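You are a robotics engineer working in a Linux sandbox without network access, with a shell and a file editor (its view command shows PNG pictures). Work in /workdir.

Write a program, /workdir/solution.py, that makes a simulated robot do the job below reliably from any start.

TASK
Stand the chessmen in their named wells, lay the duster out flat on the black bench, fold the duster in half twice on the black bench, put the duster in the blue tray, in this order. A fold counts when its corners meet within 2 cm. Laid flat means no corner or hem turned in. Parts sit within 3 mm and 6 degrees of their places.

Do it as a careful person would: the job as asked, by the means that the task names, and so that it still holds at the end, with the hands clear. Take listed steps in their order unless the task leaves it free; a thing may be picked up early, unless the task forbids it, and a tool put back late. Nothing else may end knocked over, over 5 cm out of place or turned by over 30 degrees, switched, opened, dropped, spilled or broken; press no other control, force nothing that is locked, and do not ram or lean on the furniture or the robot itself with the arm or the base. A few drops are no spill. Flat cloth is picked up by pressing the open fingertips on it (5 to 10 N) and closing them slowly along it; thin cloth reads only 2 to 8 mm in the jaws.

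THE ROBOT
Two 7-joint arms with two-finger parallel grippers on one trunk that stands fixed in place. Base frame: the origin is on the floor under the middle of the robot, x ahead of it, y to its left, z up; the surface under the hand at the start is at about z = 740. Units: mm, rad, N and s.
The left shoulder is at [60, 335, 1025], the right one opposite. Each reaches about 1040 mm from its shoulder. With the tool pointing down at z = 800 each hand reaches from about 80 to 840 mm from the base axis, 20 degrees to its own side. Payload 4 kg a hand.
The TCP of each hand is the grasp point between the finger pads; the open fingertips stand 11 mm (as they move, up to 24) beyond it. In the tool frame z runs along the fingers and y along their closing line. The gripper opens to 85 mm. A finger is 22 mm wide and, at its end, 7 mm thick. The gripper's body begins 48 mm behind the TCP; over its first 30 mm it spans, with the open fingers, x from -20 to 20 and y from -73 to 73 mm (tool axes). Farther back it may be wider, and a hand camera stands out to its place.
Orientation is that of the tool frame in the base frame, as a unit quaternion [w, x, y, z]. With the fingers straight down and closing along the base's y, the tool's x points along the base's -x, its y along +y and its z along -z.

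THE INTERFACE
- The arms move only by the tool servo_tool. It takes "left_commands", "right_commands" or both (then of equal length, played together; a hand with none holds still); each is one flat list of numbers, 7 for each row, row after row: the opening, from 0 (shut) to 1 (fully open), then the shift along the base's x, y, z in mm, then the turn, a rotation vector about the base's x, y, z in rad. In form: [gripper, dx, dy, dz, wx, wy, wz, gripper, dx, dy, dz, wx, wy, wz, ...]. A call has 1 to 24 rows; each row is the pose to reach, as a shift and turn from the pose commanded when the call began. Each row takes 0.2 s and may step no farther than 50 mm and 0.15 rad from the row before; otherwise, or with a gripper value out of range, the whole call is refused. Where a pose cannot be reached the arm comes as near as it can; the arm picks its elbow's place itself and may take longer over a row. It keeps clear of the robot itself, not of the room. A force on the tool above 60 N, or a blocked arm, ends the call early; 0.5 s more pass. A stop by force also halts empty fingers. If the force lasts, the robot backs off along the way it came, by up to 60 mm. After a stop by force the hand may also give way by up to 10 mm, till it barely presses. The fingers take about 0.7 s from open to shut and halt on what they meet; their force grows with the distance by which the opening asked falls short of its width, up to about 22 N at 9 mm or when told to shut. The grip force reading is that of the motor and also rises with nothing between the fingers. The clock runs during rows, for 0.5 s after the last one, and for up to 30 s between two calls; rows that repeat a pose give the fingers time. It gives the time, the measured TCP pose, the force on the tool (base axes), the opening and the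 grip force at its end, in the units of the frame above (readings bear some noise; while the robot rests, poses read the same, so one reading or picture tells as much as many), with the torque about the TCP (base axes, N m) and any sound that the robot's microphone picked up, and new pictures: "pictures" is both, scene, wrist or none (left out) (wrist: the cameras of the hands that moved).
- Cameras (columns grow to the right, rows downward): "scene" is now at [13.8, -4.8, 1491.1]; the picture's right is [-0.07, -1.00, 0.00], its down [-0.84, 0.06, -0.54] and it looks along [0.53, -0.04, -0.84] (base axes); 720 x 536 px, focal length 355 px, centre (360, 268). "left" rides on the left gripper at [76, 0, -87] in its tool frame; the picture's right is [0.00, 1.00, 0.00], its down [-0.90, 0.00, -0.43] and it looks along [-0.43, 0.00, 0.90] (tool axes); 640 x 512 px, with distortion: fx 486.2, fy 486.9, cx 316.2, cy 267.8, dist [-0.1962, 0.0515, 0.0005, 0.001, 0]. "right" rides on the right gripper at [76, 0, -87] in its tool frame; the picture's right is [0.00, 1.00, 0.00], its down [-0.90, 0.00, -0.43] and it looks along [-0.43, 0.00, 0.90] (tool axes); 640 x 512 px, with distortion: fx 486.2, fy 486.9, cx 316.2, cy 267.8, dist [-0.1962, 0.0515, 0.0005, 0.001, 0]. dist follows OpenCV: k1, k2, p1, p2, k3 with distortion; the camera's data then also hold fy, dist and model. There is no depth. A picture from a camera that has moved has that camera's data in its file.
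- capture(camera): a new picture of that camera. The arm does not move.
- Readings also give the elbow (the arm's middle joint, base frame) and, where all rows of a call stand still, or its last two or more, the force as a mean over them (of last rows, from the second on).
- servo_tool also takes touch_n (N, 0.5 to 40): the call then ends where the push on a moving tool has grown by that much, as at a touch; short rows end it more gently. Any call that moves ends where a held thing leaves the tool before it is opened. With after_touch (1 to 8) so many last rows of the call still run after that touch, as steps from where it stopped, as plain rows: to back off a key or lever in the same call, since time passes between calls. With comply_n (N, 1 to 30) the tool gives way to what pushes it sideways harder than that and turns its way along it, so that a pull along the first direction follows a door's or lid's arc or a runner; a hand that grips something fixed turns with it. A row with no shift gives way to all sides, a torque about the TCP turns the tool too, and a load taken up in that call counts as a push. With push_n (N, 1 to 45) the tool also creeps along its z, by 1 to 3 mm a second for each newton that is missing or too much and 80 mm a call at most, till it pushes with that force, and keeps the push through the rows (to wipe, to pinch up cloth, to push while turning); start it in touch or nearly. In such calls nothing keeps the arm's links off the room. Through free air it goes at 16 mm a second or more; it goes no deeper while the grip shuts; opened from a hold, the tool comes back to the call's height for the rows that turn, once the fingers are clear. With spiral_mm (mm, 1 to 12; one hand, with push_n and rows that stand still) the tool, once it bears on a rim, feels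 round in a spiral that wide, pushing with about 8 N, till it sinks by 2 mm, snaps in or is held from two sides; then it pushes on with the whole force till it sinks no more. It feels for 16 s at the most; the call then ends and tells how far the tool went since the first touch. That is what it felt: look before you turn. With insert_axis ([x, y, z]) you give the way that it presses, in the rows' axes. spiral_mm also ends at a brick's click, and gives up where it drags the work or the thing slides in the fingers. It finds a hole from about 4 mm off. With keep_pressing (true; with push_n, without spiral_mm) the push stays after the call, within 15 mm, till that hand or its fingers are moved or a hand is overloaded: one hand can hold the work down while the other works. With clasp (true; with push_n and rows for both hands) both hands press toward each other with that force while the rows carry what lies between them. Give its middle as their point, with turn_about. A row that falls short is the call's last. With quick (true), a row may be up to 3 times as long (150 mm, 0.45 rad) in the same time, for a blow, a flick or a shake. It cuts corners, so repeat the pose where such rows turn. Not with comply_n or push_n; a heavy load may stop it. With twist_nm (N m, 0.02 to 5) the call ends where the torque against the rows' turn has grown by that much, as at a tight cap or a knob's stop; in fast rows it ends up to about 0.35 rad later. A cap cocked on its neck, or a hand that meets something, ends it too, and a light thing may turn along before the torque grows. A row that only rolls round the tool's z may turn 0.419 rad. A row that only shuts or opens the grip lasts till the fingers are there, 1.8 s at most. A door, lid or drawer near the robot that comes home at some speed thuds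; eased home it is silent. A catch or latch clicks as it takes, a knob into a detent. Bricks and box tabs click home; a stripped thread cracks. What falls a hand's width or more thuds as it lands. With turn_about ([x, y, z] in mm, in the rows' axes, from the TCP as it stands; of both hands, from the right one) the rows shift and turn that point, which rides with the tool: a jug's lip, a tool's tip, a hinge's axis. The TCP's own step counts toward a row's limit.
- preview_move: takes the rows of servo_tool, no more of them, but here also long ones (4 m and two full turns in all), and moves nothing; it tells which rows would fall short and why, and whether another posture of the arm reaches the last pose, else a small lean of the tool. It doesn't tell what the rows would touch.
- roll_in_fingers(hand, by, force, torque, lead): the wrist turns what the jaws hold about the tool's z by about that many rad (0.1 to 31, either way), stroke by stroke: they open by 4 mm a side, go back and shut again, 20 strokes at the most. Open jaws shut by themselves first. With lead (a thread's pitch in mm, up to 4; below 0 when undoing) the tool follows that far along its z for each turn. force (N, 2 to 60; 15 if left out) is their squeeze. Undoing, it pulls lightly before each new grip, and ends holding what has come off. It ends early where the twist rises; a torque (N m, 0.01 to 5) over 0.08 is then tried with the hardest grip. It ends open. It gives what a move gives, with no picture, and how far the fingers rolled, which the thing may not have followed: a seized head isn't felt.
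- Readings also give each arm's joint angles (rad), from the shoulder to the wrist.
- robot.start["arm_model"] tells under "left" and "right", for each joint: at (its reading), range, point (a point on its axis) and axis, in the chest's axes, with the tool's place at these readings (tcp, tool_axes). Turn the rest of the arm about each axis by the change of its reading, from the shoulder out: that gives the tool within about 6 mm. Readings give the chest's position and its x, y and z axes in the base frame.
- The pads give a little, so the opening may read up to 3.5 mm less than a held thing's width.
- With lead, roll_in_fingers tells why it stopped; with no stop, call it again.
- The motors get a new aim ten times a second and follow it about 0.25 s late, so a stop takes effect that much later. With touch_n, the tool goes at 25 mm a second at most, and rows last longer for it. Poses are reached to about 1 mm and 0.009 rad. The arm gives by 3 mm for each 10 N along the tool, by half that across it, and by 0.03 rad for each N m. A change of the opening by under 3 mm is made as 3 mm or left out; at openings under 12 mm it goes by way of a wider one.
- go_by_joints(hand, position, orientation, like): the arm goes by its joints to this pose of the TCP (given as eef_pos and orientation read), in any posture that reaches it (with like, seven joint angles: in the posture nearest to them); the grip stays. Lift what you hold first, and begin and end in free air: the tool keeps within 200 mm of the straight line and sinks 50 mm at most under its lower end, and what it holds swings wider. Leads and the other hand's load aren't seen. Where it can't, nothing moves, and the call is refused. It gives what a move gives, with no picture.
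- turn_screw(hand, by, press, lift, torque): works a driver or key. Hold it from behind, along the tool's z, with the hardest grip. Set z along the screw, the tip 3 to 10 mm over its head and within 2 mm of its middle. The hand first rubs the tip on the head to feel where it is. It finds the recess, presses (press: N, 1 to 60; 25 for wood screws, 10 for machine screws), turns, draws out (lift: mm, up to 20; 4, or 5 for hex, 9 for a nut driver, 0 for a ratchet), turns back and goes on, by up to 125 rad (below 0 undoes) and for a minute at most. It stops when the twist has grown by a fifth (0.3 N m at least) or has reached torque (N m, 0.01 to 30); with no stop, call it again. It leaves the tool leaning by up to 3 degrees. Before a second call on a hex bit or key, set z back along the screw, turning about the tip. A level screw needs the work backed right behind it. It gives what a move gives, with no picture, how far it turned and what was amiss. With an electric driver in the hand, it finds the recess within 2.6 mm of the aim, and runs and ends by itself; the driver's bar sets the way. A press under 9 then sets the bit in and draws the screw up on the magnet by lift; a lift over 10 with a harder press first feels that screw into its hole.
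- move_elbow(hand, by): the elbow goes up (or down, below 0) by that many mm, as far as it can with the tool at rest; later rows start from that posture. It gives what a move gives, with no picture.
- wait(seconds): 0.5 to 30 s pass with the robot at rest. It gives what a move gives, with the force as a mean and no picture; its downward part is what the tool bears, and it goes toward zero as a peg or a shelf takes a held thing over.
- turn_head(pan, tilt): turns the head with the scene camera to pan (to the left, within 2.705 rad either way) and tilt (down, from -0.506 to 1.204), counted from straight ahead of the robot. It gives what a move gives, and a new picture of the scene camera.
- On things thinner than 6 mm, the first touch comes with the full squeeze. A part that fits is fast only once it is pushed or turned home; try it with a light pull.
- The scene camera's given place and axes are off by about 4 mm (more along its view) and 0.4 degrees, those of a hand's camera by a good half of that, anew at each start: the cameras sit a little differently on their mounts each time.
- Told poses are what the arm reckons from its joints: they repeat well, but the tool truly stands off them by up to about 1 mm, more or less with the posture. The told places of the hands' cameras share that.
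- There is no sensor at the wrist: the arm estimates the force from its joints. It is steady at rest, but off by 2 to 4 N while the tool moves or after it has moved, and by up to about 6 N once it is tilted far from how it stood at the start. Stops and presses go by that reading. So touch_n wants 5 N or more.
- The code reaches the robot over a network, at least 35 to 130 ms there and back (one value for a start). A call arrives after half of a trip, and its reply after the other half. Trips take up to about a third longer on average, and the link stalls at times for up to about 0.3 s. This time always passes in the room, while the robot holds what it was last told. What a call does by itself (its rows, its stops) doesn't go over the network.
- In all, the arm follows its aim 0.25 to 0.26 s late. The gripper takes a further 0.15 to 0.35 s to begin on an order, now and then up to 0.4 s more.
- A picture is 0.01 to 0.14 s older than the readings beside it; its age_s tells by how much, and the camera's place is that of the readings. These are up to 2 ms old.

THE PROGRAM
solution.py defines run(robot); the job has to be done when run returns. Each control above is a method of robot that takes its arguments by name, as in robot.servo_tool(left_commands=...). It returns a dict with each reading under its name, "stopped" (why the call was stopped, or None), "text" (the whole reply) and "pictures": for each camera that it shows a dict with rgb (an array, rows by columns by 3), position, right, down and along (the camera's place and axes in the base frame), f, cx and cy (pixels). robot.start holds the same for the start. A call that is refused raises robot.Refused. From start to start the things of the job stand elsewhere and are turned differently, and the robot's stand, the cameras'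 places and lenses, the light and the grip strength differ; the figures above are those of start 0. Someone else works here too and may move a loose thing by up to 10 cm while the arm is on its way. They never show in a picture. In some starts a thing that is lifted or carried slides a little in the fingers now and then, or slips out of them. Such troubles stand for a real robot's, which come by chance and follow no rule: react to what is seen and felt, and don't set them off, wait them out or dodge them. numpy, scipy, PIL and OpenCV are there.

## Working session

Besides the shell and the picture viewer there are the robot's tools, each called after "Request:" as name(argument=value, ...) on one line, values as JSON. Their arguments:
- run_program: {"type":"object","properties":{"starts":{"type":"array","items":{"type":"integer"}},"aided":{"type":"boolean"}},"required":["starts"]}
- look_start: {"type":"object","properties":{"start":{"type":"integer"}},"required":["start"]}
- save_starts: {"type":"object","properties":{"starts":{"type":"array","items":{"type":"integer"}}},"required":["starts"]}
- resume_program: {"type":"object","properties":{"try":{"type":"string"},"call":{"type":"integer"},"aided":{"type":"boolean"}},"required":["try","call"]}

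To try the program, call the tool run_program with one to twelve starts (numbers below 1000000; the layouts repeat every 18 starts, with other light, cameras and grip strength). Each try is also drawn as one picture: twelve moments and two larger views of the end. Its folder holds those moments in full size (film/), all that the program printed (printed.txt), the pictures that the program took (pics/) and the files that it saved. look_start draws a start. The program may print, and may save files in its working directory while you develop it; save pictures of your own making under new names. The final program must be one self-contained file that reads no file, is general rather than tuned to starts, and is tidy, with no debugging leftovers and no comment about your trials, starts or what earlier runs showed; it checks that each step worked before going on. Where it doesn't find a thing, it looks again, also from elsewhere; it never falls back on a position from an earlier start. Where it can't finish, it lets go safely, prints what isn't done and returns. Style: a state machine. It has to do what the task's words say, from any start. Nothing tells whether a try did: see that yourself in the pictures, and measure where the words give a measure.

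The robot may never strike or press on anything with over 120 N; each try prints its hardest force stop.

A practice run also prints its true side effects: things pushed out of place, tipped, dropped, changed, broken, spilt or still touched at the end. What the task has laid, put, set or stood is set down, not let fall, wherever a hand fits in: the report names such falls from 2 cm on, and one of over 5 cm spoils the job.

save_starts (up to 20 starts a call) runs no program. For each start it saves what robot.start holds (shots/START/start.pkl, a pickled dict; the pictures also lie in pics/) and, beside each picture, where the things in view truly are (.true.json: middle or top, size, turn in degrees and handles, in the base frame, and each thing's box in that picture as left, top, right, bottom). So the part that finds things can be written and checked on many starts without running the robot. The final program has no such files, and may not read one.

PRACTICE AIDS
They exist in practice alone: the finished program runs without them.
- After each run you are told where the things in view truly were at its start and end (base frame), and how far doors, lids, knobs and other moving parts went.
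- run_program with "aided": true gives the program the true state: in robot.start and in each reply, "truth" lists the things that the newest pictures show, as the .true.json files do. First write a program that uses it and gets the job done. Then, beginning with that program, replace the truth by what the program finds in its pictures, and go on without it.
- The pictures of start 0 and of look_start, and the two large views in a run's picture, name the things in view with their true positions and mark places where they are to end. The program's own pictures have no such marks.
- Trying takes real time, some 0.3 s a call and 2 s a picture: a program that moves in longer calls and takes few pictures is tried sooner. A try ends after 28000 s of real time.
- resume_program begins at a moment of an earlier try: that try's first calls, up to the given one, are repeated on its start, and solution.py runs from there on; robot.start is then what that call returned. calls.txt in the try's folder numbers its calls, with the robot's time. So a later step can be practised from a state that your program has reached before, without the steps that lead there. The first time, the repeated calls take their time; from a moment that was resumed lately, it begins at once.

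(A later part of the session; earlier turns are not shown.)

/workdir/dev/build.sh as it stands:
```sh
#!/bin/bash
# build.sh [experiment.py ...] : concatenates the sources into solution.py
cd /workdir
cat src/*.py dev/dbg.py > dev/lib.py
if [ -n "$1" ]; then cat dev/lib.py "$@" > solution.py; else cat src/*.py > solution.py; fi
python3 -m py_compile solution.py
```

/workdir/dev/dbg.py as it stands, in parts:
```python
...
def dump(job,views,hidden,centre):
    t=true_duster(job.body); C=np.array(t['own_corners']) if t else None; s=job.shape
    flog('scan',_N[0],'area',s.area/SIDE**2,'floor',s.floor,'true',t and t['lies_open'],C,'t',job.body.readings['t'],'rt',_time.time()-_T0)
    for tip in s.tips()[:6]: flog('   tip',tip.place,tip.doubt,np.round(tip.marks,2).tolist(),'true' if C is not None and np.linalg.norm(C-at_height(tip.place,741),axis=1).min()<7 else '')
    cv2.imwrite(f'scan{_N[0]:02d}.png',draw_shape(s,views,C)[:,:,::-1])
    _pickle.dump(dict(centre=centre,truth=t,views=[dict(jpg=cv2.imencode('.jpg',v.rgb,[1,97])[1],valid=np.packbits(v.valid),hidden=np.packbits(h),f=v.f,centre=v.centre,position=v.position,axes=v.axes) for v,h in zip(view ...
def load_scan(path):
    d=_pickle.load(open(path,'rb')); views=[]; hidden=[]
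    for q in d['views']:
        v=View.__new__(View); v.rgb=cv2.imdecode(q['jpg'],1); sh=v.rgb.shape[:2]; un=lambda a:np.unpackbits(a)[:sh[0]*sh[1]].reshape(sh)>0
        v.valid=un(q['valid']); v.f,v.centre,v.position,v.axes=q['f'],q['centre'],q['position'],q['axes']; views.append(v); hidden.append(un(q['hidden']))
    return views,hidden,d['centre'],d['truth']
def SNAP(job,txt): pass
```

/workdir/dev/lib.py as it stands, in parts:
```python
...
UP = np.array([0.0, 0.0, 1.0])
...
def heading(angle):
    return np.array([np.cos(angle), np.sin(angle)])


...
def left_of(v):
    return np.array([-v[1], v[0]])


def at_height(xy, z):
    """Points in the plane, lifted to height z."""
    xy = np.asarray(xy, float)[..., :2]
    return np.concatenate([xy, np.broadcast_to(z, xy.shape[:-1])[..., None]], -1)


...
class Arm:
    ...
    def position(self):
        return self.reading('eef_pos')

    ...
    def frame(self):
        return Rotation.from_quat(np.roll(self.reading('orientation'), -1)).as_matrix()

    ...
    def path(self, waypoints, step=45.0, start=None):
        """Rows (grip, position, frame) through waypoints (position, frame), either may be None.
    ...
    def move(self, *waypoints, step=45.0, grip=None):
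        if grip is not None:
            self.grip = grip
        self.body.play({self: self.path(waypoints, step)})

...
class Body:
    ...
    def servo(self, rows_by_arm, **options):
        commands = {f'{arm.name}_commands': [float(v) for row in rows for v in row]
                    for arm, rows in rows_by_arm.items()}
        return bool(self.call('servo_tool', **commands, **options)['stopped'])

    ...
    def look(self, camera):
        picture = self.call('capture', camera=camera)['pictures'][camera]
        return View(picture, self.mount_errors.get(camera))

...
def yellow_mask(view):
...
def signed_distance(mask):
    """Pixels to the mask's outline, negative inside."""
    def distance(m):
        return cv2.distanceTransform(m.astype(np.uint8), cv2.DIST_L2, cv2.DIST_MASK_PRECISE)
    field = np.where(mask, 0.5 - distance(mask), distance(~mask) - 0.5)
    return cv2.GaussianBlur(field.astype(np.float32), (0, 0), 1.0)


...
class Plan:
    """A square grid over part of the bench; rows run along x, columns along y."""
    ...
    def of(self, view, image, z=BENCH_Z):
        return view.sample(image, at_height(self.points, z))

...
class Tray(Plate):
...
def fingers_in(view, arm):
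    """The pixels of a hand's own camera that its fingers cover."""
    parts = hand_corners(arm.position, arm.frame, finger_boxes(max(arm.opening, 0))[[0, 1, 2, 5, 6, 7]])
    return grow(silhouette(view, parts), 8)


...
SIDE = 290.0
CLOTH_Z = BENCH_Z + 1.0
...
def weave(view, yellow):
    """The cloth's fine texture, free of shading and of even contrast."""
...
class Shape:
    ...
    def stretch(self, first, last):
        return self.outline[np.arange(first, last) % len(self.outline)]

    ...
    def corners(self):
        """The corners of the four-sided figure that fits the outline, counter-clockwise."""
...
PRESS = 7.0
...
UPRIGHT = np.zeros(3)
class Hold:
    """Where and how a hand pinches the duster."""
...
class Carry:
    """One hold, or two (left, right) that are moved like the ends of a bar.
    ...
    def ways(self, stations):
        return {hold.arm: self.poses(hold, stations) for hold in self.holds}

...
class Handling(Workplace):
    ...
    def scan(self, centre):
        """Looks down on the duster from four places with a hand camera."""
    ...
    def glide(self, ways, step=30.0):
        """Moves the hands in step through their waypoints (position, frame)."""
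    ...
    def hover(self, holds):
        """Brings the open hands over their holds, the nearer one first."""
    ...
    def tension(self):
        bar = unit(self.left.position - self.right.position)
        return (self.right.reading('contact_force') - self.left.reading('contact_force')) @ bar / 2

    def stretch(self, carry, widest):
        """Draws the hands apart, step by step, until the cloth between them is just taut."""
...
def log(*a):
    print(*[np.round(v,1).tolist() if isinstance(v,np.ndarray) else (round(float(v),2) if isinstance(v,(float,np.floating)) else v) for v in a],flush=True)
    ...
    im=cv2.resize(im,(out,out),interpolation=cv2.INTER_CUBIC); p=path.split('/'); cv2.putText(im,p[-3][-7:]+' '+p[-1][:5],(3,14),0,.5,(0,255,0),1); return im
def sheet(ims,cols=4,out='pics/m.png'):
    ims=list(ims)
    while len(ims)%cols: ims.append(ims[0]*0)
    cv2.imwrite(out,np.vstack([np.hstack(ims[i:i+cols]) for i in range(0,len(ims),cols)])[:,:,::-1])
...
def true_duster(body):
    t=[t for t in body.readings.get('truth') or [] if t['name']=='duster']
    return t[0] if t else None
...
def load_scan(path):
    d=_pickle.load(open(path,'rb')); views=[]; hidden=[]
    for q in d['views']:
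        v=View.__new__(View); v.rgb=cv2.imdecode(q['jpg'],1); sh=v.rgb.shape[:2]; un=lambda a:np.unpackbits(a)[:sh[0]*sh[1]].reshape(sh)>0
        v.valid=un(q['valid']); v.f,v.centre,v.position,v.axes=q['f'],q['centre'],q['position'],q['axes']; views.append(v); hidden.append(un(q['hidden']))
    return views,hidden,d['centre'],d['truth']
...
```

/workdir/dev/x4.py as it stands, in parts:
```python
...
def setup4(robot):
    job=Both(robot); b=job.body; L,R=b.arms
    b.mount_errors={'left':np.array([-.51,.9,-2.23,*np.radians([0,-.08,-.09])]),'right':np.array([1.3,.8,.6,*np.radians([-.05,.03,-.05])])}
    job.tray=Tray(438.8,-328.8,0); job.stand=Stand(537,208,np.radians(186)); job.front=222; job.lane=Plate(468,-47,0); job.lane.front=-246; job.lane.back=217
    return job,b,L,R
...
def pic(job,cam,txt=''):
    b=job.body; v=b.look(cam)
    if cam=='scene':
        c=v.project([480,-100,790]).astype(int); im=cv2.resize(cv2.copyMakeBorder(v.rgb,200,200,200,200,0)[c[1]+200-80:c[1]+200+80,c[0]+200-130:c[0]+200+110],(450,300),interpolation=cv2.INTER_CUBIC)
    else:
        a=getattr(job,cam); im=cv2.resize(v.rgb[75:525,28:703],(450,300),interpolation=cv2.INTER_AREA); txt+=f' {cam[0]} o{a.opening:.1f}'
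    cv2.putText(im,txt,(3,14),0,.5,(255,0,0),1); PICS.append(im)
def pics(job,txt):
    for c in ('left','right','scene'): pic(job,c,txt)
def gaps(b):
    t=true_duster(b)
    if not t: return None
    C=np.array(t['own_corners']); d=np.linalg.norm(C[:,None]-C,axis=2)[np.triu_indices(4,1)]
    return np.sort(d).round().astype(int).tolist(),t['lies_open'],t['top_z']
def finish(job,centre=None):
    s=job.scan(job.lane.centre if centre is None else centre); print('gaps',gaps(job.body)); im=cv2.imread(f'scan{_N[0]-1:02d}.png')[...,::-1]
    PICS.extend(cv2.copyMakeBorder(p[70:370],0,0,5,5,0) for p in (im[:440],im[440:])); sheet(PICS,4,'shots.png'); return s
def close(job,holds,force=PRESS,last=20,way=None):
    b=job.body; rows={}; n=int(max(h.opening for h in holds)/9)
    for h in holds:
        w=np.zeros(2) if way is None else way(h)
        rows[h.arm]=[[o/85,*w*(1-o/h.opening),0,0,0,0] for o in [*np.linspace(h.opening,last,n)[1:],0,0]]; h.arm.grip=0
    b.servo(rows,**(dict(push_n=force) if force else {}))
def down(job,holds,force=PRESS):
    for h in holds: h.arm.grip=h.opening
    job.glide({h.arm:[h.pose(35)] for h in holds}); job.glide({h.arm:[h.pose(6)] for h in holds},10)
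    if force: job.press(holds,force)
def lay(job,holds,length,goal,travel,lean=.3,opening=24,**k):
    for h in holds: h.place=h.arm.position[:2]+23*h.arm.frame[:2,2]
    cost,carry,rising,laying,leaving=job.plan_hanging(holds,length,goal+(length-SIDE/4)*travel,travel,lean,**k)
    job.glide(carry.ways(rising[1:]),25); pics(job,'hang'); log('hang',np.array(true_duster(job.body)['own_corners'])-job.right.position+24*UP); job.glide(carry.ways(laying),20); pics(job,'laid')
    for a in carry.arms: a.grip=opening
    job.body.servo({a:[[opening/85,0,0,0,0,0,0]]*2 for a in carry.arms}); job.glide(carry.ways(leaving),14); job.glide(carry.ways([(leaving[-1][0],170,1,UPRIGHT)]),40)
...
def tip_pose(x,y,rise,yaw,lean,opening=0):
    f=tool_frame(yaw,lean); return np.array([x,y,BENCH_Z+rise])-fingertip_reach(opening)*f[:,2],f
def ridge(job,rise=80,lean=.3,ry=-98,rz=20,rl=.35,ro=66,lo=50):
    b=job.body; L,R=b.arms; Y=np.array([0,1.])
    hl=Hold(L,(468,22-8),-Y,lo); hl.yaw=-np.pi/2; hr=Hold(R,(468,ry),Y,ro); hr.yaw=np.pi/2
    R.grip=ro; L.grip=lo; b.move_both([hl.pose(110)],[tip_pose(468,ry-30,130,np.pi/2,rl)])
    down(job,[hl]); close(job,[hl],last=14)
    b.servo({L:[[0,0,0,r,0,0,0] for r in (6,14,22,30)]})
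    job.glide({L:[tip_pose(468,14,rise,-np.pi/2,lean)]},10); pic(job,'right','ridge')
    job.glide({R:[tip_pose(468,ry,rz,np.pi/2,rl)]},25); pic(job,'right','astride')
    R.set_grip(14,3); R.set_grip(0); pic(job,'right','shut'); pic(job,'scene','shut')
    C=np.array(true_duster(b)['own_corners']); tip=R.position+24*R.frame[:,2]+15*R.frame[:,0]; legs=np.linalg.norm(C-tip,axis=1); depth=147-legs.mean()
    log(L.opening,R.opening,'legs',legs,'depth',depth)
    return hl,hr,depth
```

View /workdir/runs/041_start4/shots.png

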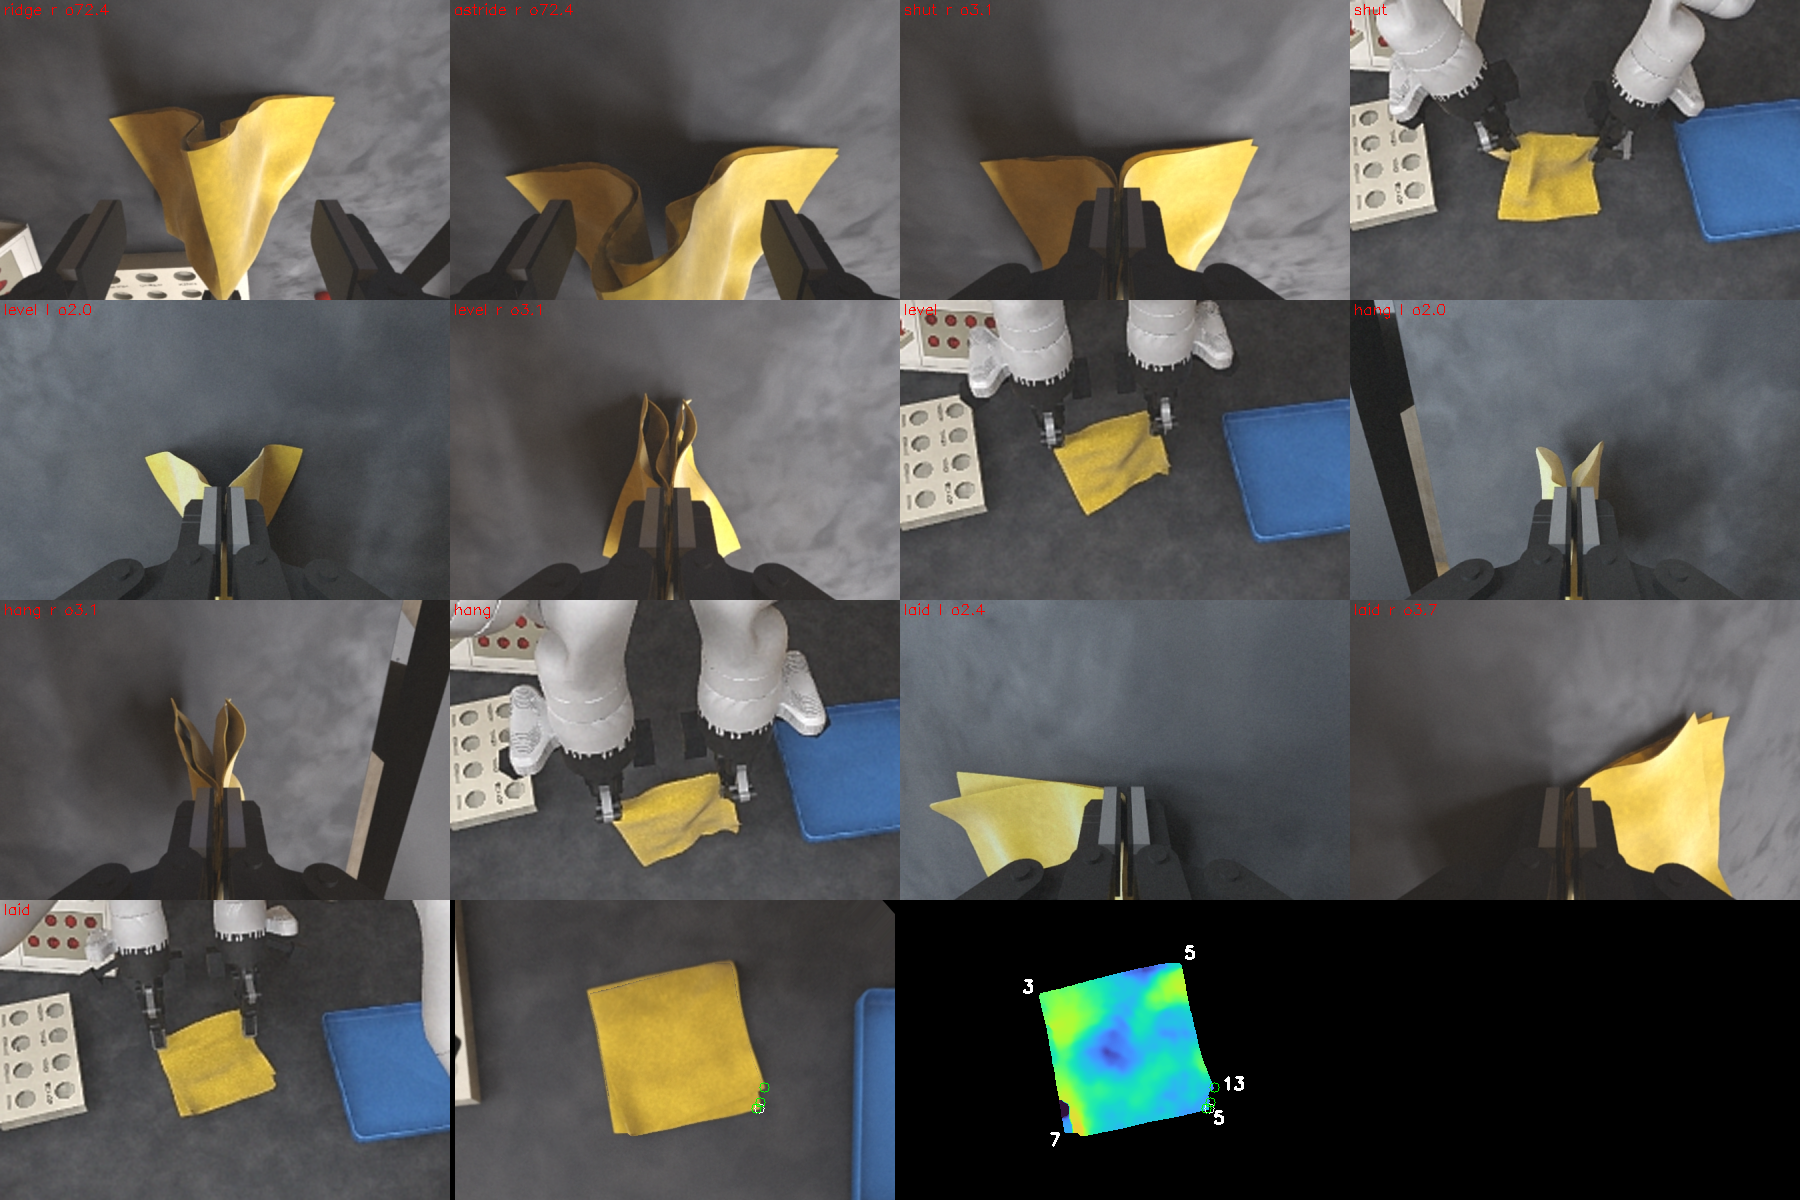

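```bash
cd /workdir && cat src/h_duster.py src/d_colour.py
```

```text
# ---------------------------------------------------------------- the duster's shape

SIDE = 290.0
CLOTH_Z = BENCH_Z + 1.0


def fit_line(points):
    """A point on the best line, its direction (first point to last) and the points' scatter."""
    middle = points.mean(0)
    direction = np.linalg.svd(points - middle, full_matrices=False)[2][0]
    direction *= np.sign(direction @ (points[-1] - points[0])) or 1
    return middle, direction, np.std((points - middle) @ left_of(direction))


def crossing(a, along_a, b, along_b):
    slant = left_of(along_a) @ along_b
    return b + along_b * (left_of(along_a) @ (a - b)) / (slant if abs(slant) > 0.05 else 0.05)


class Spot:
    """A place on the duster's outline: a corner or a piece of hem, unless `doubt` is high."""

    def __init__(self, index, place, hems, marks, scales):
        self.index, self.place, self.hems, self.marks = index, place, hems, np.array(marks)
        self.inward = unit(left_of(hems[1] - hems[0]))
        self.is_tip = hems[0] @ hems[1] > -0.9
        self.doubt = float(np.sum(np.log1p((self.marks / scales) ** 2)) + self.is_tip * 10 * max(abs(marks[0]) - 0.3, 0))


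def weave(view, yellow):
    """The cloth's fine texture, free of shading and of even contrast."""
    inside = ndimage.binary_erosion(yellow).astype(np.float32)
    shade = np.log(view.rgb[..., :2].mean(2, dtype=np.float32) + 10) * inside

    def smoothed(sigma):
        return cv2.GaussianBlur(shade, (0, 0), sigma) / (cv2.GaussianBlur(inside, (0, 0), sigma) + 1e-4)

    texture = (smoothed(0.8) - smoothed(2.8)) * inside
    return texture / np.sqrt(cv2.GaussianBlur(texture ** 2, (0, 0), 3.5) + 1e-5)


class Shape:
    """The duster on the bench, from several views: its outline and its height everywhere."""

    def __init__(self, views, hidden, around):
        masks = [yellow_mask(view) for view in views]
        found = blobs(masks[0], 1500)
        if not found:
            raise Setback('the duster is not to be seen')
        places = np.concatenate([view.on_plane(np.argwhere(mask)[::20, ::-1], CLOTH_Z)[:, :2]
                                 for view, mask in zip(views, masks)])
        places = places[np.abs(places - around).max(1) < 330]
        self.plan = plan = Plan(np.round(places.min(0)) - 25, np.round(places.max(0)) + 25, 1.0)
        layers = [np.dstack([weave(view, mask), signed_distance(mask | covered | ~view.valid),
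                             view.valid & ~covered]).astype(np.float32)
                  for view, mask, covered in zip(views, masks, hidden)]
        levels = np.cumsum(np.linspace(1.2, 2.6, 42)) - 5.2
        matches, inside = [], np.zeros(plan.shape, bool)
        for level in levels:
            texture, distance, known = np.moveaxis([plan.of(view, layer, CLOTH_Z + level)
                                                    for view, layer in zip(views, layers)], 3, 0)
            count = known.sum(0)
            solid = (distance.max(0) <= 0) & (count > 1.5)
            match = solid * (texture.sum(0) ** 2 - (texture ** 2).sum(0)) / np.maximum(count * (count - 1), 6)
            weight = cv2.GaussianBlur(solid.astype(np.float32), (0, 0), 3.5) + 0.15
            match = (cv2.GaussianBlur(match, (0, 0), 3.5) + 0.4 * cv2.GaussianBlur(match, (0, 0), 9)) / weight
            matches.append(np.where(distance.max(0) < 1.5, match, -1))
            inside |= (distance.max(0) <= 0) & (count > 0.5 + (level > 2)) & (level > -1)
        found = blobs(inside, 2000)
        if not found:
            raise Setback('the duster is not to be seen')
        self.mask = np.zeros(plan.shape, bool)
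        self.mask[found[0][:, 1], found[0][:, 0]] = True
        self.mask = ndimage.binary_fill_holes(self.mask)
        self.whole = not (grow(self.mask, 3) & (sum(plan.of(v, layer[..., 2]) for v, layer in zip(views, layers)) < 1.5)).any()
        self.area, self.centre = float(self.mask.sum()), plan.places(found[0].mean(0))
        self.outline = self._outline()
        self.height = self._height(np.array(matches), levels)
        chords = np.roll(self.outline, -6, 0) - np.roll(self.outline, 6, 0)
        bearings = np.arctan2(chords[:, 1], chords[:, 0])
        self.bend = wrap(np.roll(bearings, -6) - np.roll(bearings, 6))
        self.inward = heading(bearings + np.pi / 2).T
        self.rim = np.median([self.height_at(self.outline + depth * self.inward) for depth in (4, 8, 12)], 0)

    def _height(self, matches, levels):
        """The best matching level in each cell, counted from where the cloth lies lowest."""
        best = np.clip(matches.argmax(0), 1, len(levels) - 2)
        before, top, after = (np.take_along_axis(matches, best[None] + k, 0)[0] for k in (-1, 0, 1))
        between = np.clip(0.5 * (before - after) / np.minimum(before + after - 2 * top, -1e-6), -0.5, 0.5)
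        height = cv2.medianBlur(np.interp(best + between, np.arange(len(levels)), levels).astype(np.float32), 5)
        core = ndimage.binary_erosion(self.mask, iterations=3)
        height = height[tuple(ndimage.distance_transform_edt(~core, return_distances=False, return_indices=True))]
        low = height[core & (height < 2.0)]
        self.floor = float(np.percentile(low, 35)) if len(low) > 1500 else 0.0
        return height - self.floor

    def _outline(self):
        """The outline, counter-clockwise, a point to the millimetre."""
        contours, _ = cv2.findContours(self.mask.astype(np.uint8), cv2.RETR_EXTERNAL, cv2.CHAIN_APPROX_NONE)
        points = ndimage.gaussian_filter1d(self.plan.places(max(contours, key=len)[:, 0]), 1.0, 0, mode='wrap')
        if cv2.contourArea(points.astype(np.float32), True) < 0:
            points = points[::-1]
        loop = np.concatenate([points, points[:1]])
        marks = np.append(0, np.cumsum(np.linalg.norm(np.diff(loop, axis=0), axis=1)))
        return np.stack([np.interp(np.arange(0, marks[-1] - 0.5), marks, c) for c in loop.T], 1)

    def stretch(self, first, last):
        return self.outline[np.arange(first, last) % len(self.outline)]

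    def covers(self, points):
        return self.plan.value(self.mask, points) > 0.5

    def height_at(self, points):
        return self.plan.value(self.height, points)

    def corners(self):
        """The corners of the four-sided figure that fits the outline, counter-clockwise."""
        corners = cv2.boxPoints(cv2.minAreaRect(self.outline.astype(np.float32))).astype(float)
        if cv2.contourArea(corners.astype(np.float32), True) < 0:
            corners = corners[::-1]
        for reach in (30, 14, 8):
            lines = []
            for a, b in zip(corners, np.roll(corners, -1, 0)):
                along = unit(b - a)
                run, off = (self.outline - a) @ along / np.linalg.norm(b - a), (self.outline - a) @ left_of(along)
                near = (np.abs(run - 0.5) < 0.42) & (np.abs(off) < reach)
                lines.append(fit_line(self.outline[near])[:2] if near.sum() > 30 else (a, along))
            corners = np.array([crossing(*lines[k - 1], *lines[k]) for k in range(4)])
        return corners

    def unevenness(self):
        """Under one if the duster lies flat: a full square with no corner or hem turned in."""
        corners = self.corners()
        sides = np.roll(corners, -1, 0) - corners
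        lengths = np.linalg.norm(sides, axis=1)
        beyond = np.max([(self.outline - a) @ -left_of(unit(side)) for a, side in zip(corners, sides)], 0)
        missing = max(np.linalg.norm(self.outline - corner, axis=1).min() for corner in corners)
        skew = np.abs(np.sum(sides * np.roll(sides, 1, 0), 1)).max() / SIDE ** 2
        marks = [(SIDE + 3 - lengths.min()) / 13, np.abs(beyond).max() / 9, missing / 8, skew / 0.1,
                 np.percentile(self.height[self.mask], 99.5) / 12]
        flog('uneven',np.round(marks,2).tolist()) #DBG
        return max(marks)

    def tips(self):
        before = self.outline - np.roll(self.outline, 14, 0)
        after = np.roll(self.outline, -14, 0) - self.outline
        bend = wrap(np.arctan2(*after.T[::-1]) - np.arctan2(*before.T[::-1]))
        peaks = (bend == ndimage.maximum_filter1d(bend, 25, mode='wrap')) & (bend > 0.6)
        return sorted((self._tip(k) for k in np.flatnonzero(peaks)), key=lambda tip: tip.doubt)

    def _tip(self, k):
        sides = self.stretch(k - 30, k - 3)[::-1], self.stretch(k + 4, k + 31)
        (a, along_a, scatter_a), (b, along_b, scatter_b) = map(fit_line, sides)
        angle = np.arccos(np.clip(along_a @ along_b, -1, 1))
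        rounding = np.linalg.norm(self.stretch(k - 4, k + 5) - crossing(a, along_a, b, along_b), axis=1).min()
        steps = Plan((4, 4), (36, 36), 2).points.reshape(-1, 2)
        heights = self.height_at(self.outline[k] + steps[steps.sum(1) < 52] @ [along_a, along_b])
        marks = [angle - np.pi / 2, max(rounding - 1.5, 0), max(scatter_a, scatter_b),
                 max(np.median(heights), 0), np.subtract(*np.percentile(heights, [90, 10]))]
        return Spot(k, self.outline[k], (along_a, along_b), marks, [0.22, 1.6, 0.6, 2.5, 4.0])

    def hems(self):
        """Spots along the outline where it runs straight and low."""
        spots, steps = [], Plan((-18, 4), (19, 44), 2).points.reshape(-1, 2)
        for k in range(0, len(self.outline), 10):
            _, along, scatter = fit_line(self.stretch(k - 16, k + 17))
            heights = self.height_at(self.outline[k] + steps @ [along, left_of(along)])
            marks = [scatter, max(np.median(heights), 0), np.subtract(*np.percentile(heights, [90, 10]))]
            if scatter < 1.0 and self.rim[k] < 6:
                spots.append(Spot(k, self.outline[k], (-along, along), marks, [0.6, 2.5, 5.0]))
        return spots

    def joined(self, a, b):
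        """Whether one smooth, low hem runs counter-clockwise from spot `a` to spot `b`."""
        length = (b.index - a.index) % len(self.outline)
        between = (a.index + np.arange(16 * a.is_tip, length - 16 * b.is_tip)) % len(self.outline)
        return 40 < length < SIDE + 20 and np.abs(self.bend[between]).max() < 0.3 and np.median(self.rim[between]) < 3.2

    def folds_facing(self, way):
        """How many millimetres of the outline are folds that face this way or the opposite one."""
        return np.sum(np.clip((self.rim - 2) / 3, 0, 1) * (self.inward @ way) ** 4)

    def crest(self):
        """The highest fold: its place, its height and the bearing that it runs in."""
        smooth = cv2.GaussianBlur(self.height * self.mask, (0, 0), 7)
        peak = np.array(np.unravel_index(smooth.argmax(), smooth.shape))
        place, yaws = self.plan.places(peak[::-1]), np.arange(12) * np.pi / 12
        sides = np.array([self.plan.value(smooth, place + 28 * side * heading(yaws + np.pi / 2).T) for side in (1, -1)])
        return place, float(smooth.max()), yaws[(sides.sum(0) + sides.max(0)).argmin()]

def channels(view):
    return cv2.GaussianBlur(view.rgb.astype(np.float32), (0, 0), 0.6).transpose(2, 0, 1)


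def cleaned(mask, smallest):
    """The mask without specks and pinholes of fewer pixels than `smallest`."""
    for _ in range(2):
        _, labels, stats, _ = cv2.connectedComponentsWithStats(mask.astype(np.uint8))
        mask = ~(mask & (stats[:, cv2.CC_STAT_AREA] >= smallest)[labels])
    return mask


def red_mask(view):
    r, g, b = channels(view)
    excess = r - np.maximum(g, b)
    core = cleaned((excess > 0.42 * r) & (excess > 20) & (g - b < 0.2 * excess), 6)
    plateau = cv2.dilate(np.where(core, excess, 0), np.ones((5, 5)))
    glint = (np.minimum(g, b) > 75) & (excess > 0.12 * r + 8) & (g - b < 0.45 * excess)
    grown = core | glint | ((plateau > 0) & (excess > 0.5 * plateau))
    mask = ndimage.binary_propagation(core, mask=grown & (ndimage.distance_transform_edt(~core) < 9))
    return cleaned(mask & (glint | (excess > 0.45 * plateau)), 25) & view.valid


def yellow_mask(view):
    r, g, b = channels(view)
    excess = g - b
    core = cleaned((excess > 0.42 * g) & (excess > 18) & (g > 0.68 * r), 25)
    plateau = cv2.dilate(excess, np.ones((5, 5)))
    faint = (excess > 0.2 * g + 3) & (g > 0.62 * r) & (excess > 0.5 * plateau)
    near = ndimage.distance_transform_edt(~core) < 14
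    mask = ndimage.binary_propagation(core, mask=core | (faint & near))
    mask &= (excess > 0.5 * plateau) | ndimage.binary_erosion(ndimage.binary_fill_holes(mask), iterations=3)
    holes = ndimage.binary_fill_holes(mask)
    return (mask | holes & ~grow(cleaned(holes & (excess < 0.1 * g), 150), 2)) & view.valid


def blue_mask(view):
    r, g, b = channels(view)
    return cleaned((b - r > 0.35 * b) & (b - r > 25), 25) & view.valid


def paleness(view):
    """Log brightness of the weakest colour: high on the stand and the leaflet."""
    return np.log(channels(view).min(0) + 10)


def signed_distance(mask):
    """Pixels to the mask's outline, negative inside."""
    def distance(m):
        return cv2.distanceTransform(m.astype(np.uint8), cv2.DIST_L2, cv2.DIST_MASK_PRECISE)
    field = np.where(mask, 0.5 - distance(mask), distance(~mask) - 0.5)
    return cv2.GaussianBlur(field.astype(np.float32), (0, 0), 1.0)


def grow(mask, radius):
    size = 2 * int(radius) + 1
    disc = cv2.getStructuringElement(cv2.MORPH_ELLIPSE, (size, size))
    return cv2.dilate(mask.astype(np.uint8), disc) > 0


def blobs(mask, smallest=1):
    """The mask's connected parts as arrays of pixels, the largest first."""
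    count, labels, stats, _ = cv2.connectedComponentsWithStats(mask.astype(np.uint8))
    order = sorted(range(1, count), key=lambda k: -stats[k, cv2.CC_STAT_AREA])
    return [np.argwhere(labels == k)[:, ::-1] for k in order
            if stats[k, cv2.CC_STAT_AREA] >= smallest]


def silhouette(view, parts):
    """The pixels covered by convex parts, each given by its vertices."""
    mask = np.zeros(view.valid.shape, np.uint8)
    for part in parts:
        pixels = np.clip(view.project(part), -4000, 4000)
        cv2.fillConvexPoly(mask, cv2.convexHull(np.round(pixels * 8).astype(np.int32)), 1, shift=3)
    return mask > 0


class Plan:
    """A square grid over part of the bench; rows run along x, columns along y."""

    def __init__(self, low, high, cell):
        self.low, self.cell = np.array(low, float), cell
        axes = [np.arange(a, b, cell) for a, b in zip(low, high)]
        self.points = np.stack(np.meshgrid(*axes, indexing='ij'), -1)
        self.shape = self.points.shape[:2]

    def of(self, view, image, z=BENCH_Z):
        return view.sample(image, at_height(self.points, z))

    def pixels(self, xy):
        return ((np.asarray(xy, float)[..., :2] - self.low) / self.cell)[..., ::-1]

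    def places(self, pixels):
        return self.low + self.cell * np.asarray(pixels, float)[..., ::-1]

    def value(self, image, xy):
        return pick(image, self.pixels(xy))
```

```bash
cd /workdir && cat >> dev/dbg.py <<'E'
def dump_views(name,views,hidden,**more):
    _pickle.dump(dict(centre=more,truth=None,views=[dict(jpg=cv2.imencode('.jpg',v.rgb,[1,97])[1],valid=np.packbits(v.valid),hidden=np.packbits(h),f=v.f,centre=v.centre,position=v.position,axes=v.axes) for v,h in zip(views,hidden)]),open(name,'wb'))
E
python3 - <<'E'
s=open('dev/x4.py').read()
s=s.replace("""pic(job,'right','ridge')
""","""views=[]; hidden=[]
    for dx,dy in ((-25,-35),(25,-35),(25,5),(-25,5)):
        R.move(tip_pose(468+dx,-135+dy,rise+55,np.pi/2,.1)); views.append(b.look('right')); hidden.append(fingers_in(views[-1],R))
    dump_views('ridge.pkl',views,hidden,left=L.position); pic(job,'right','ridge')
""")
open('dev/x4.py','w').write(s)
E
cat > dev/e.py <<'E'
def run(robot):
    job,b,L,R=setup4(robot)
    hl,hr,depth=ridge(job,rise=100,lean=.3,ry=-100,rz=66,rl=.3,ro=72,lo=50)
    job.glide({L:[tip_pose(468,14,105,-np.pi/2,0)],R:[tip_pose(468,-108,105,np.pi/2,0)]},12); job.stretch(Carry([hl,hr]),130); pics(job,'level'); print(job.tension(),L.position-R.position)
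    lay(job,[hl,hr],121,np.array([480,-47.]),heading(0),lean=.5); finish(job)
E
dev/build.sh dev/x4.py dev/e.py
```

```text
(no output)
```

Request:
resume_program(try="035_start4", call=306, aided=true)

```text
start 4: the program ran to its end; ended at 674 s after 47 calls; force stops 0; side effects: none; picture: runs/042_start4/film.png
truly, at the start (base frame, mm): cream show stand middle [535.0, 202.0, 752.0], turned -177.0 degrees; red bishop middle [250.0, 284.0, 771.0], turned 117.0 degrees; red queen middle [307.0, 286.0, 779.0], turned 48.0 degrees; red king middle [329.0, 574.0, 786.0], turned 127.0 degrees; red bishop middle [506.0, 364.0, 771.0], turned -146.0 degrees; red rook middle [487.0, 435.0, 766.0], turned -99.0 degrees; red knight middle [276.0, 189.0, 769.0], turned 129.0 degrees; red knight middle [354.0, 371.0, 769.0], turned 151.0 degrees; red rook middle [406.0, 438.0, 766.0], turned -169.0 degrees; duster middle [468.0, 36.0, 764.0], its own corners [[527.0, 19.0, 741.0], [520.0, -66.0, 741.0], [404.0, 53.0, 775.0], [442.0, 134.0, 773.0]], 20% lying open; black bench top [610.0, 30.0, 740.0], turned -90.0 degrees; tray top [440.0, -330.0, 744.0], turned -90.0 degrees; blue tray middle [440.0, -330.0, 751.0], turned -90.0 degrees
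truly, at the end (base frame, mm): cream show stand middle [537.0, 208.0, 752.0], turned -174.0 degrees; red bishop middle [250.0, 284.0, 771.0], turned 117.0 degrees; red queen middle [307.0, 286.0, 779.0], turned 48.0 degrees; red king middle [329.0, 574.0, 786.0], turned 127.0 degrees; red bishop middle [506.0, 364.0, 771.0], turned -146.0 degrees; red rook middle [487.0, 435.0, 766.0], turned -99.0 degrees; red knight middle [276.0, 189.0, 769.0], turned 129.0 degrees; red knight middle [354.0, 371.0, 769.0], turned 151.0 degrees; red rook middle [406.0, 438.0, 766.0], turned -169.0 degrees; duster middle [471.0, -54.0, 743.0], its own corners [[401.0, -122.0, 743.0], [403.0, -122.0, 741.0], [410.0, -128.0, 741.0], [405.0, -126.0, 744.0]], 26% lying open; black bench top [610.0, 30.0, 740.0], turned -90.0 degrees; tray top [431.0, -342.0, 744.0], turned -91.0 degrees; leaflet middle [833.0, 266.0, 873.0], turned -104.0 degrees
2.4 3.7 legs [107.7, 118.3, 118.8, 105.2] depth 34.49
2.301222513911039 [  0.2 130.3  -0.2]
hang [[-7.7, -3.0, -134.4], [18.3, -6.0, -130.4], [16.3, -12.0, -126.4], [-5.7, -9.0, -126.4]]
gaps ([3, 5, 6, 6, 9, 11], 0.26, 755.0)
```

```bash
cd /workdir && cat > dev/t.py <<'E'
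import sys; sys.path.insert(0,'dev')
from lib import *
views,hidden,more,_=load_scan(sys.argv[1])
plan=Plan((408,-150),(528,-30),1.); levels=np.arange(0,140,2.)
masks=[yellow_mask(v) for v in views]
layers=[np.dstack([weave(v,m),signed_distance(m|c|~v.valid),v.valid&~c]).astype(np.float32) for v,m,c in zip(views,masks,hidden)]
M=[]
for level in levels:
    texture, distance, known = np.moveaxis([plan.of(view, layer, CLOTH_Z + level) for view, layer in zip(views, layers)], 3, 0)
    count = known.sum(0); solid = (distance.max(0) <= 0) & (count > 1.5)
    match = solid * (texture.sum(0) ** 2 - (texture ** 2).sum(0)) / np.maximum(count * (count - 1), 6)
    M.append(cv2.GaussianBlur(match,(0,0),2.5))
M=np.array(M); best=levels[M.argmax(0)]; top=M.max(0)
col=lambda a:cv2.resize(cv2.applyColorMap(np.clip(a*255,0,255).astype(np.uint8),cv2.COLORMAP_TURBO)[...,::-1],(450,300),interpolation=0)
ims=[col(best/140*(top>.3)),col(top)]+[col(M[::-1,:,k]) for k in (30,40,50,60,80,100)]
cv2.imwrite('pics/m.png',np.vstack([cv2.imread(sys.argv[1].replace('ridge.pkl','shots.png')),np.hstack(ims[:4])[...,::-1],np.hstack(ims[4:])[...,::-1]]))
H=best*(top>.4)
for k in range(20,120,8): print(-150+k,H[:,k].max(),408+H[:,k].argmax(),end=' | ')
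E
python3 dev/t.py runs/042_start4/ridge.pkl
```

```text
-130 0.0 408 | -122 0.0 408 | -114 72.0 459 | -106 80.0 460 | -98 82.0 461 | -90 86.0 460 | -82 88.0 461 | -74 92.0 462 | -66 98.0 462 | -58 100.0 462 | -50 104.0 463 | -42 108.0 468 | -34 110.0 463 | 
```

View /workdir/pics/m.png

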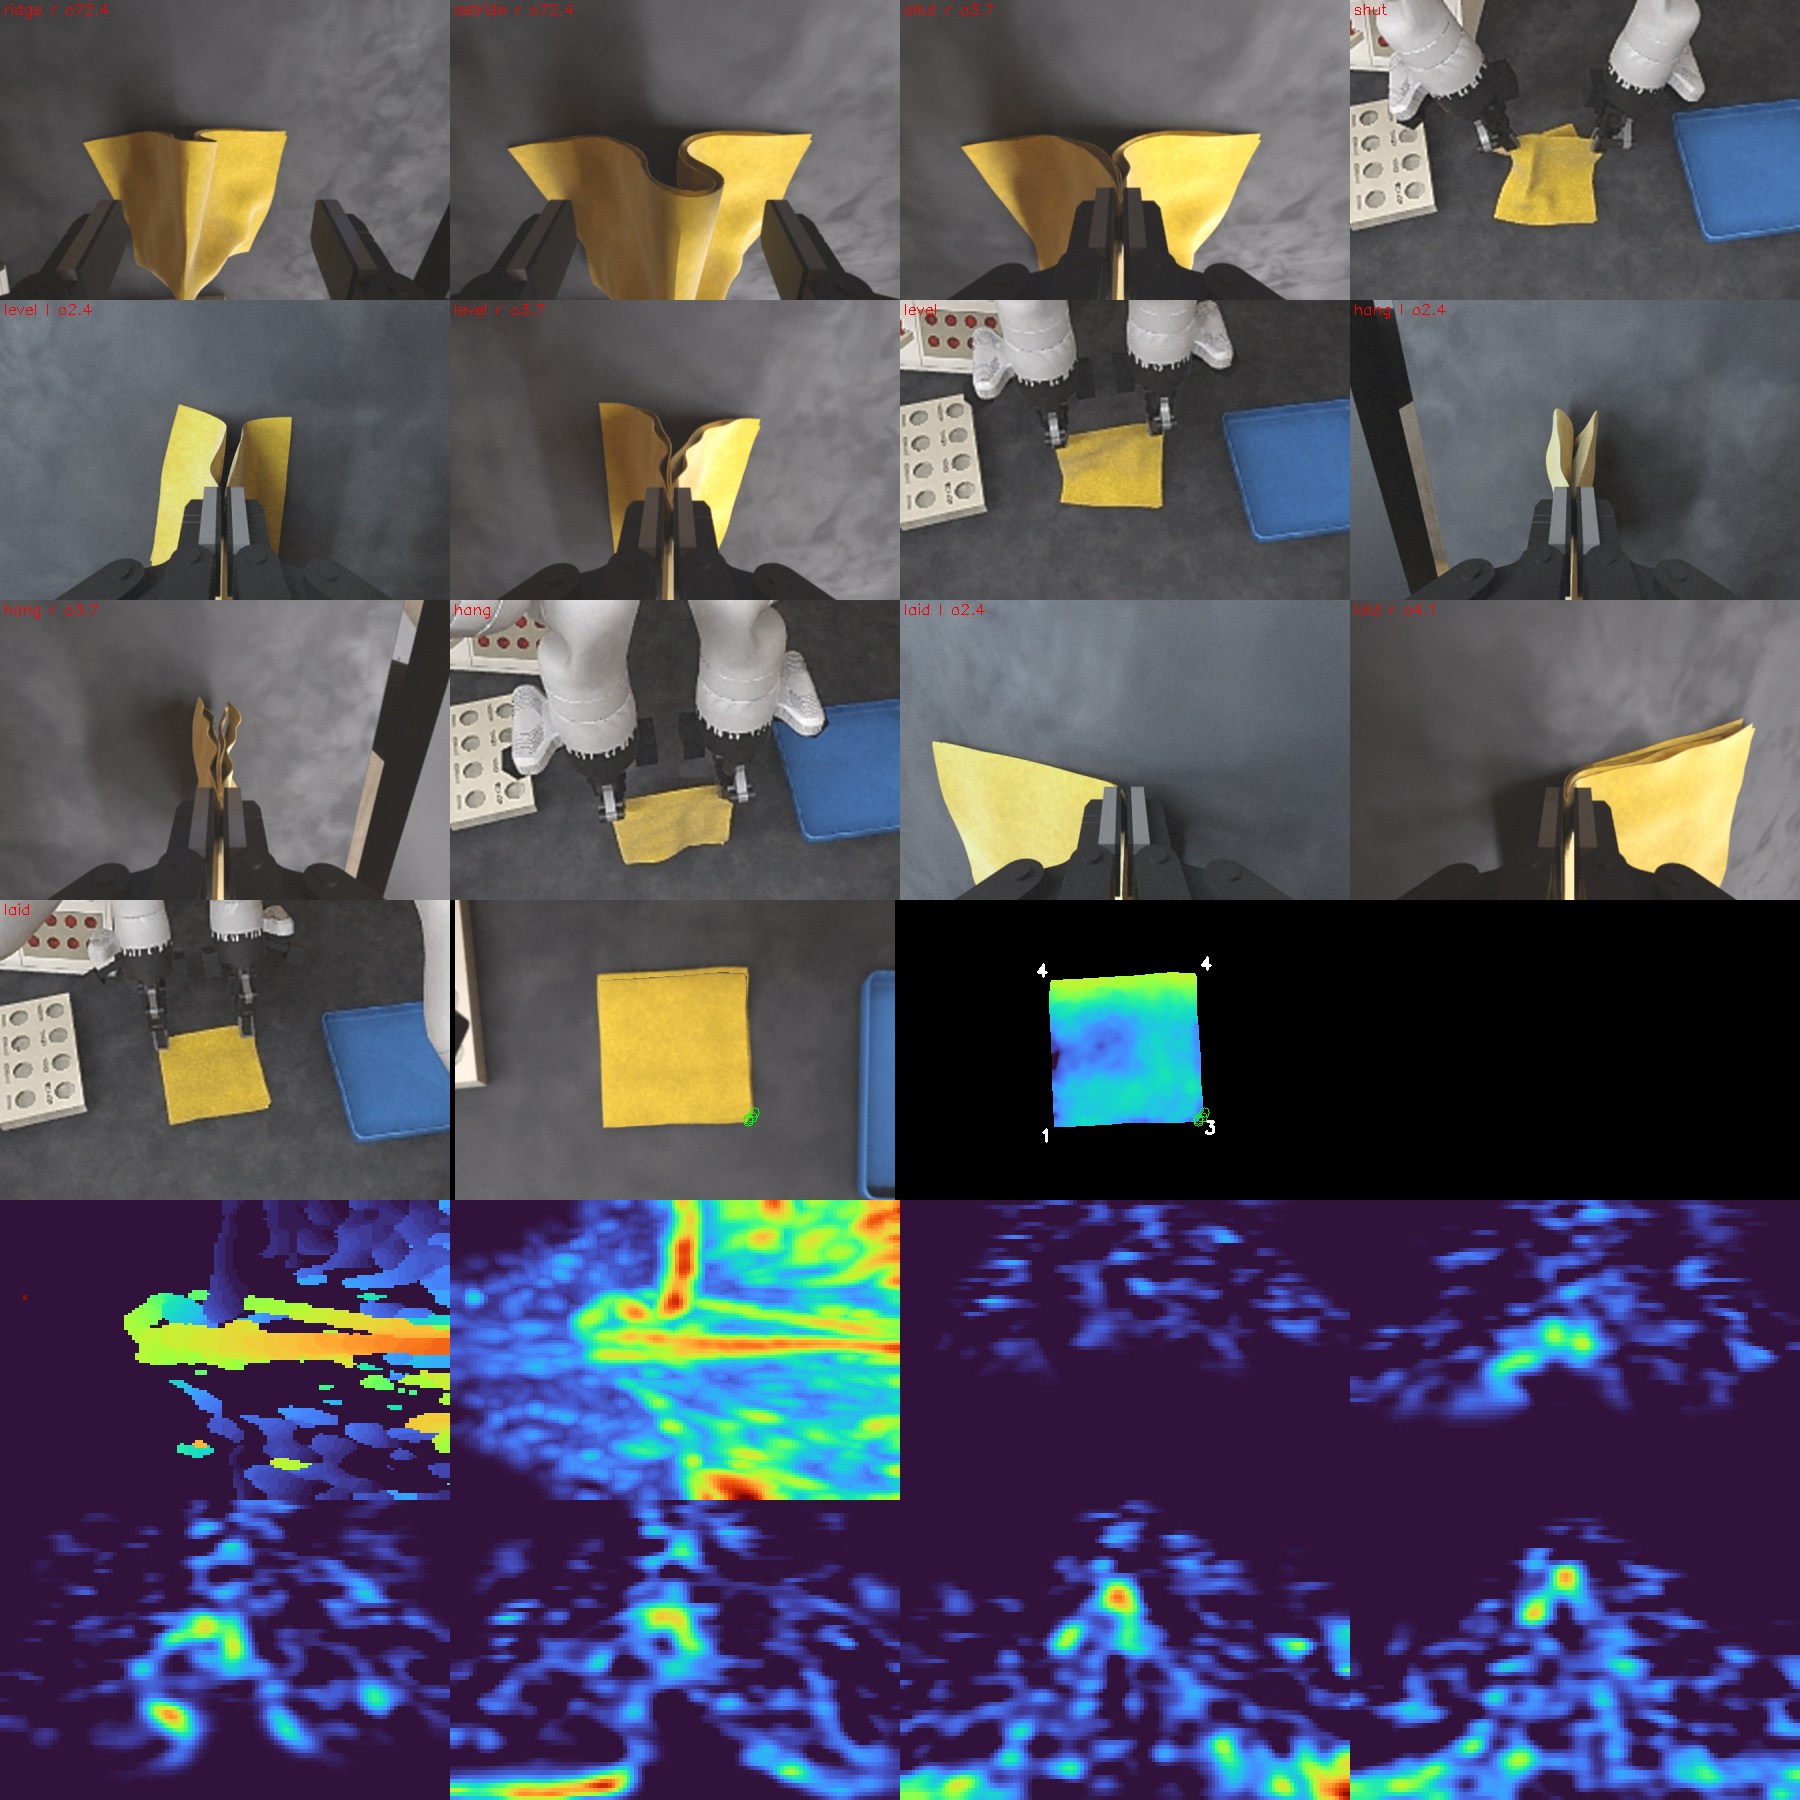

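```bash
cd /workdir && tail -3 runs/042_start4/calls.txt | cut -c1-150
cat >> dev/x4.py <<'E'
def scoop(job,arms,ys,opening=34,outside=10,step=4,nose=None,force=PRESS):
    b=job.body; X=np.array([1.,0]); holds=[]
    for arm,y in zip(arms,ys):
        h=Hold(arm,(nose(y)+outside-opening/2,y),-X,opening,np.array([0,1.])); h.step=step; h.yaw=-arm.side*np.pi/2; holds.append(h)
    job.hover(holds); down(job,holds,force); pic(job,'right','down'); close(job,holds,force,last=16,way=lambda h:h.body*h.opening/2); pic(job,'right','shut')
    b.servo({a:[[0,0,0,r,0,0,0] for r in (6,14,22,30)] for a in arms}); pic(job,'right','up'); pic(job,'scene','up'); log([a.opening for a in arms],gaps(b))
    return holds
def to_tray(job,holds,length=124,lean=.5,drag=32,opening=24):
    b=job.body; travel=heading(0); end=job.tray.centre+(length-SIDE/4)*travel
    for h in holds: h.place=h.arm.position[:2]+23*h.arm.frame[:2,2]
    carry=Carry(holds); axis=at_height(lean*left_of(travel),0); floor=4; top=length+54
    profile=[(length+2*drag,top-floor,0),(length+drag,length+2,.1),(length+drag-70,length-58,.5),(28,30,.9),(0,12,1)]
    laying=[(end-back*travel,floor+rise,1,share*axis) for back,rise,share in profile]
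    rising=[(carry.middle+(d,0),rise,0,UPRIGHT) for d,rise in ((-10,70),(-60,top))]+[(laying[0][0],top,1,UPRIGHT)]
    leaving=[(end+d*travel,floor+rise,1,axis) for d,rise in ((25,22),(40,55))]
    job.glide(carry.ways(rising),25); pic(job,'right','hang'); pic(job,'scene','hang'); log('hang',np.array(true_duster(b)['own_corners'])-job.right.position+24*UP)
    job.glide(carry.ways(laying),20); pic(job,'right','laid'); pic(job,'scene','laid')
    for a in carry.arms: a.grip=opening
    b.servo({a:[[opening/85,0,0,0,0,0,0]]*2 for a in carry.arms}); job.glide(carry.ways(leaving),14); pic(job,'right','left'); job.glide(carry.ways([(leaving[-1][0],170,1,UPRIGHT)]),40)
E
cat > dev/e.py <<'E'
def run(robot):
    job,b,L,R=setup4(robot); job.tray=Tray(431,-342,0)
    s=job.scan((470,-50)); C=s.corners(); N=C[np.argsort(-C[:,0])[:2]]; N=N[np.argsort(N[:,1])]; log(C)
    holds=scoop(job,[R],[N[:,1].mean()],nose=lambda y:np.interp(y,N[:,1],N[:,0]))
    to_tray(job,holds); finish(job,job.tray.centre)
E
dev/build.sh dev/x4.py dev/e.py
```

```text
351 672.6 s capture
352 674.0 s servo_tool
353 674.1 s capture
```

Request:
resume_program(try="042_start4", call=353, aided=true)

```text
start 4: the program ran to its end; ended at 717 s after 38 calls; force stops 0; side effects: none; picture: runs/043_start4/film.png
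truly, at the start (base frame, mm): cream show stand middle [535.0, 202.0, 752.0], turned -177.0 degrees; red bishop middle [250.0, 284.0, 771.0], turned 117.0 degrees; red queen middle [307.0, 286.0, 779.0], turned 48.0 degrees; red king middle [329.0, 574.0, 786.0], turned 127.0 degrees; red bishop middle [506.0, 364.0, 771.0], turned -146.0 degrees; red rook middle [487.0, 435.0, 766.0], turned -99.0 degrees; red knight middle [276.0, 189.0, 769.0], turned 129.0 degrees; red knight middle [354.0, 371.0, 769.0], turned 151.0 degrees; red rook middle [406.0, 438.0, 766.0], turned -169.0 degrees; duster middle [468.0, 36.0, 764.0], its own corners [[527.0, 19.0, 741.0], [520.0, -66.0, 741.0], [404.0, 53.0, 775.0], [442.0, 134.0, 773.0]], 20% lying open; black bench top [610.0, 30.0, 740.0], turned -90.0 degrees; tray top [440.0, -330.0, 744.0], turned -90.0 degrees; blue tray middle [440.0, -330.0, 751.0], turned -90.0 degrees
truly, at the end (base frame, mm): cream show stand middle [537.0, 208.0, 752.0], turned -174.0 degrees; red bishop middle [250.0, 284.0, 771.0], turned 117.0 degrees; red queen middle [307.0, 286.0, 779.0], turned 48.0 degrees; red king middle [329.0, 574.0, 786.0], turned 127.0 degrees; red bishop middle [506.0, 364.0, 771.0], turned -146.0 degrees; red rook middle [487.0, 435.0, 766.0], turned -99.0 degrees; red knight middle [276.0, 189.0, 769.0], turned 129.0 degrees; red knight middle [354.0, 371.0, 769.0], turned 151.0 degrees; red rook middle [406.0, 438.0, 766.0], turned -169.0 degrees; duster middle [427.0, -346.0, 747.0], its own corners [[352.0, -408.0, 745.0], [355.0, -407.0, 745.0], [361.0, -418.0, 745.0], [351.0, -406.0, 746.0]], 27% lying open; black bench top [610.0, 30.0, 740.0], turned -90.0 degrees; tray top [431.0, -342.0, 744.0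], turned -91.0 degrees; blue tray middle [431.0, -342.0, 751.0], turned -91.0 degrees; leaflet middle [833.0, 266.0, 873.0], turned -104.0 degrees
[[396.2, 22.1], [401.8, -126.7], [551.2, -118.7], [541.4, 27.6]]
[3.1] ([2, 3, 4, 7, 10, 11], 0.23, 788.0)
hang [[6.1, -60.0, -135.1], [22.1, -60.0, -133.1], [20.1, -74.0, -129.1], [-1.9, -57.0, -133.1]]
gaps ([2, 3, 4, 13, 13, 16], 0.27, 761.0)
```

```bash
cd /workdir && ls runs | tail -2
```

```text
042_start4
043_start4
```

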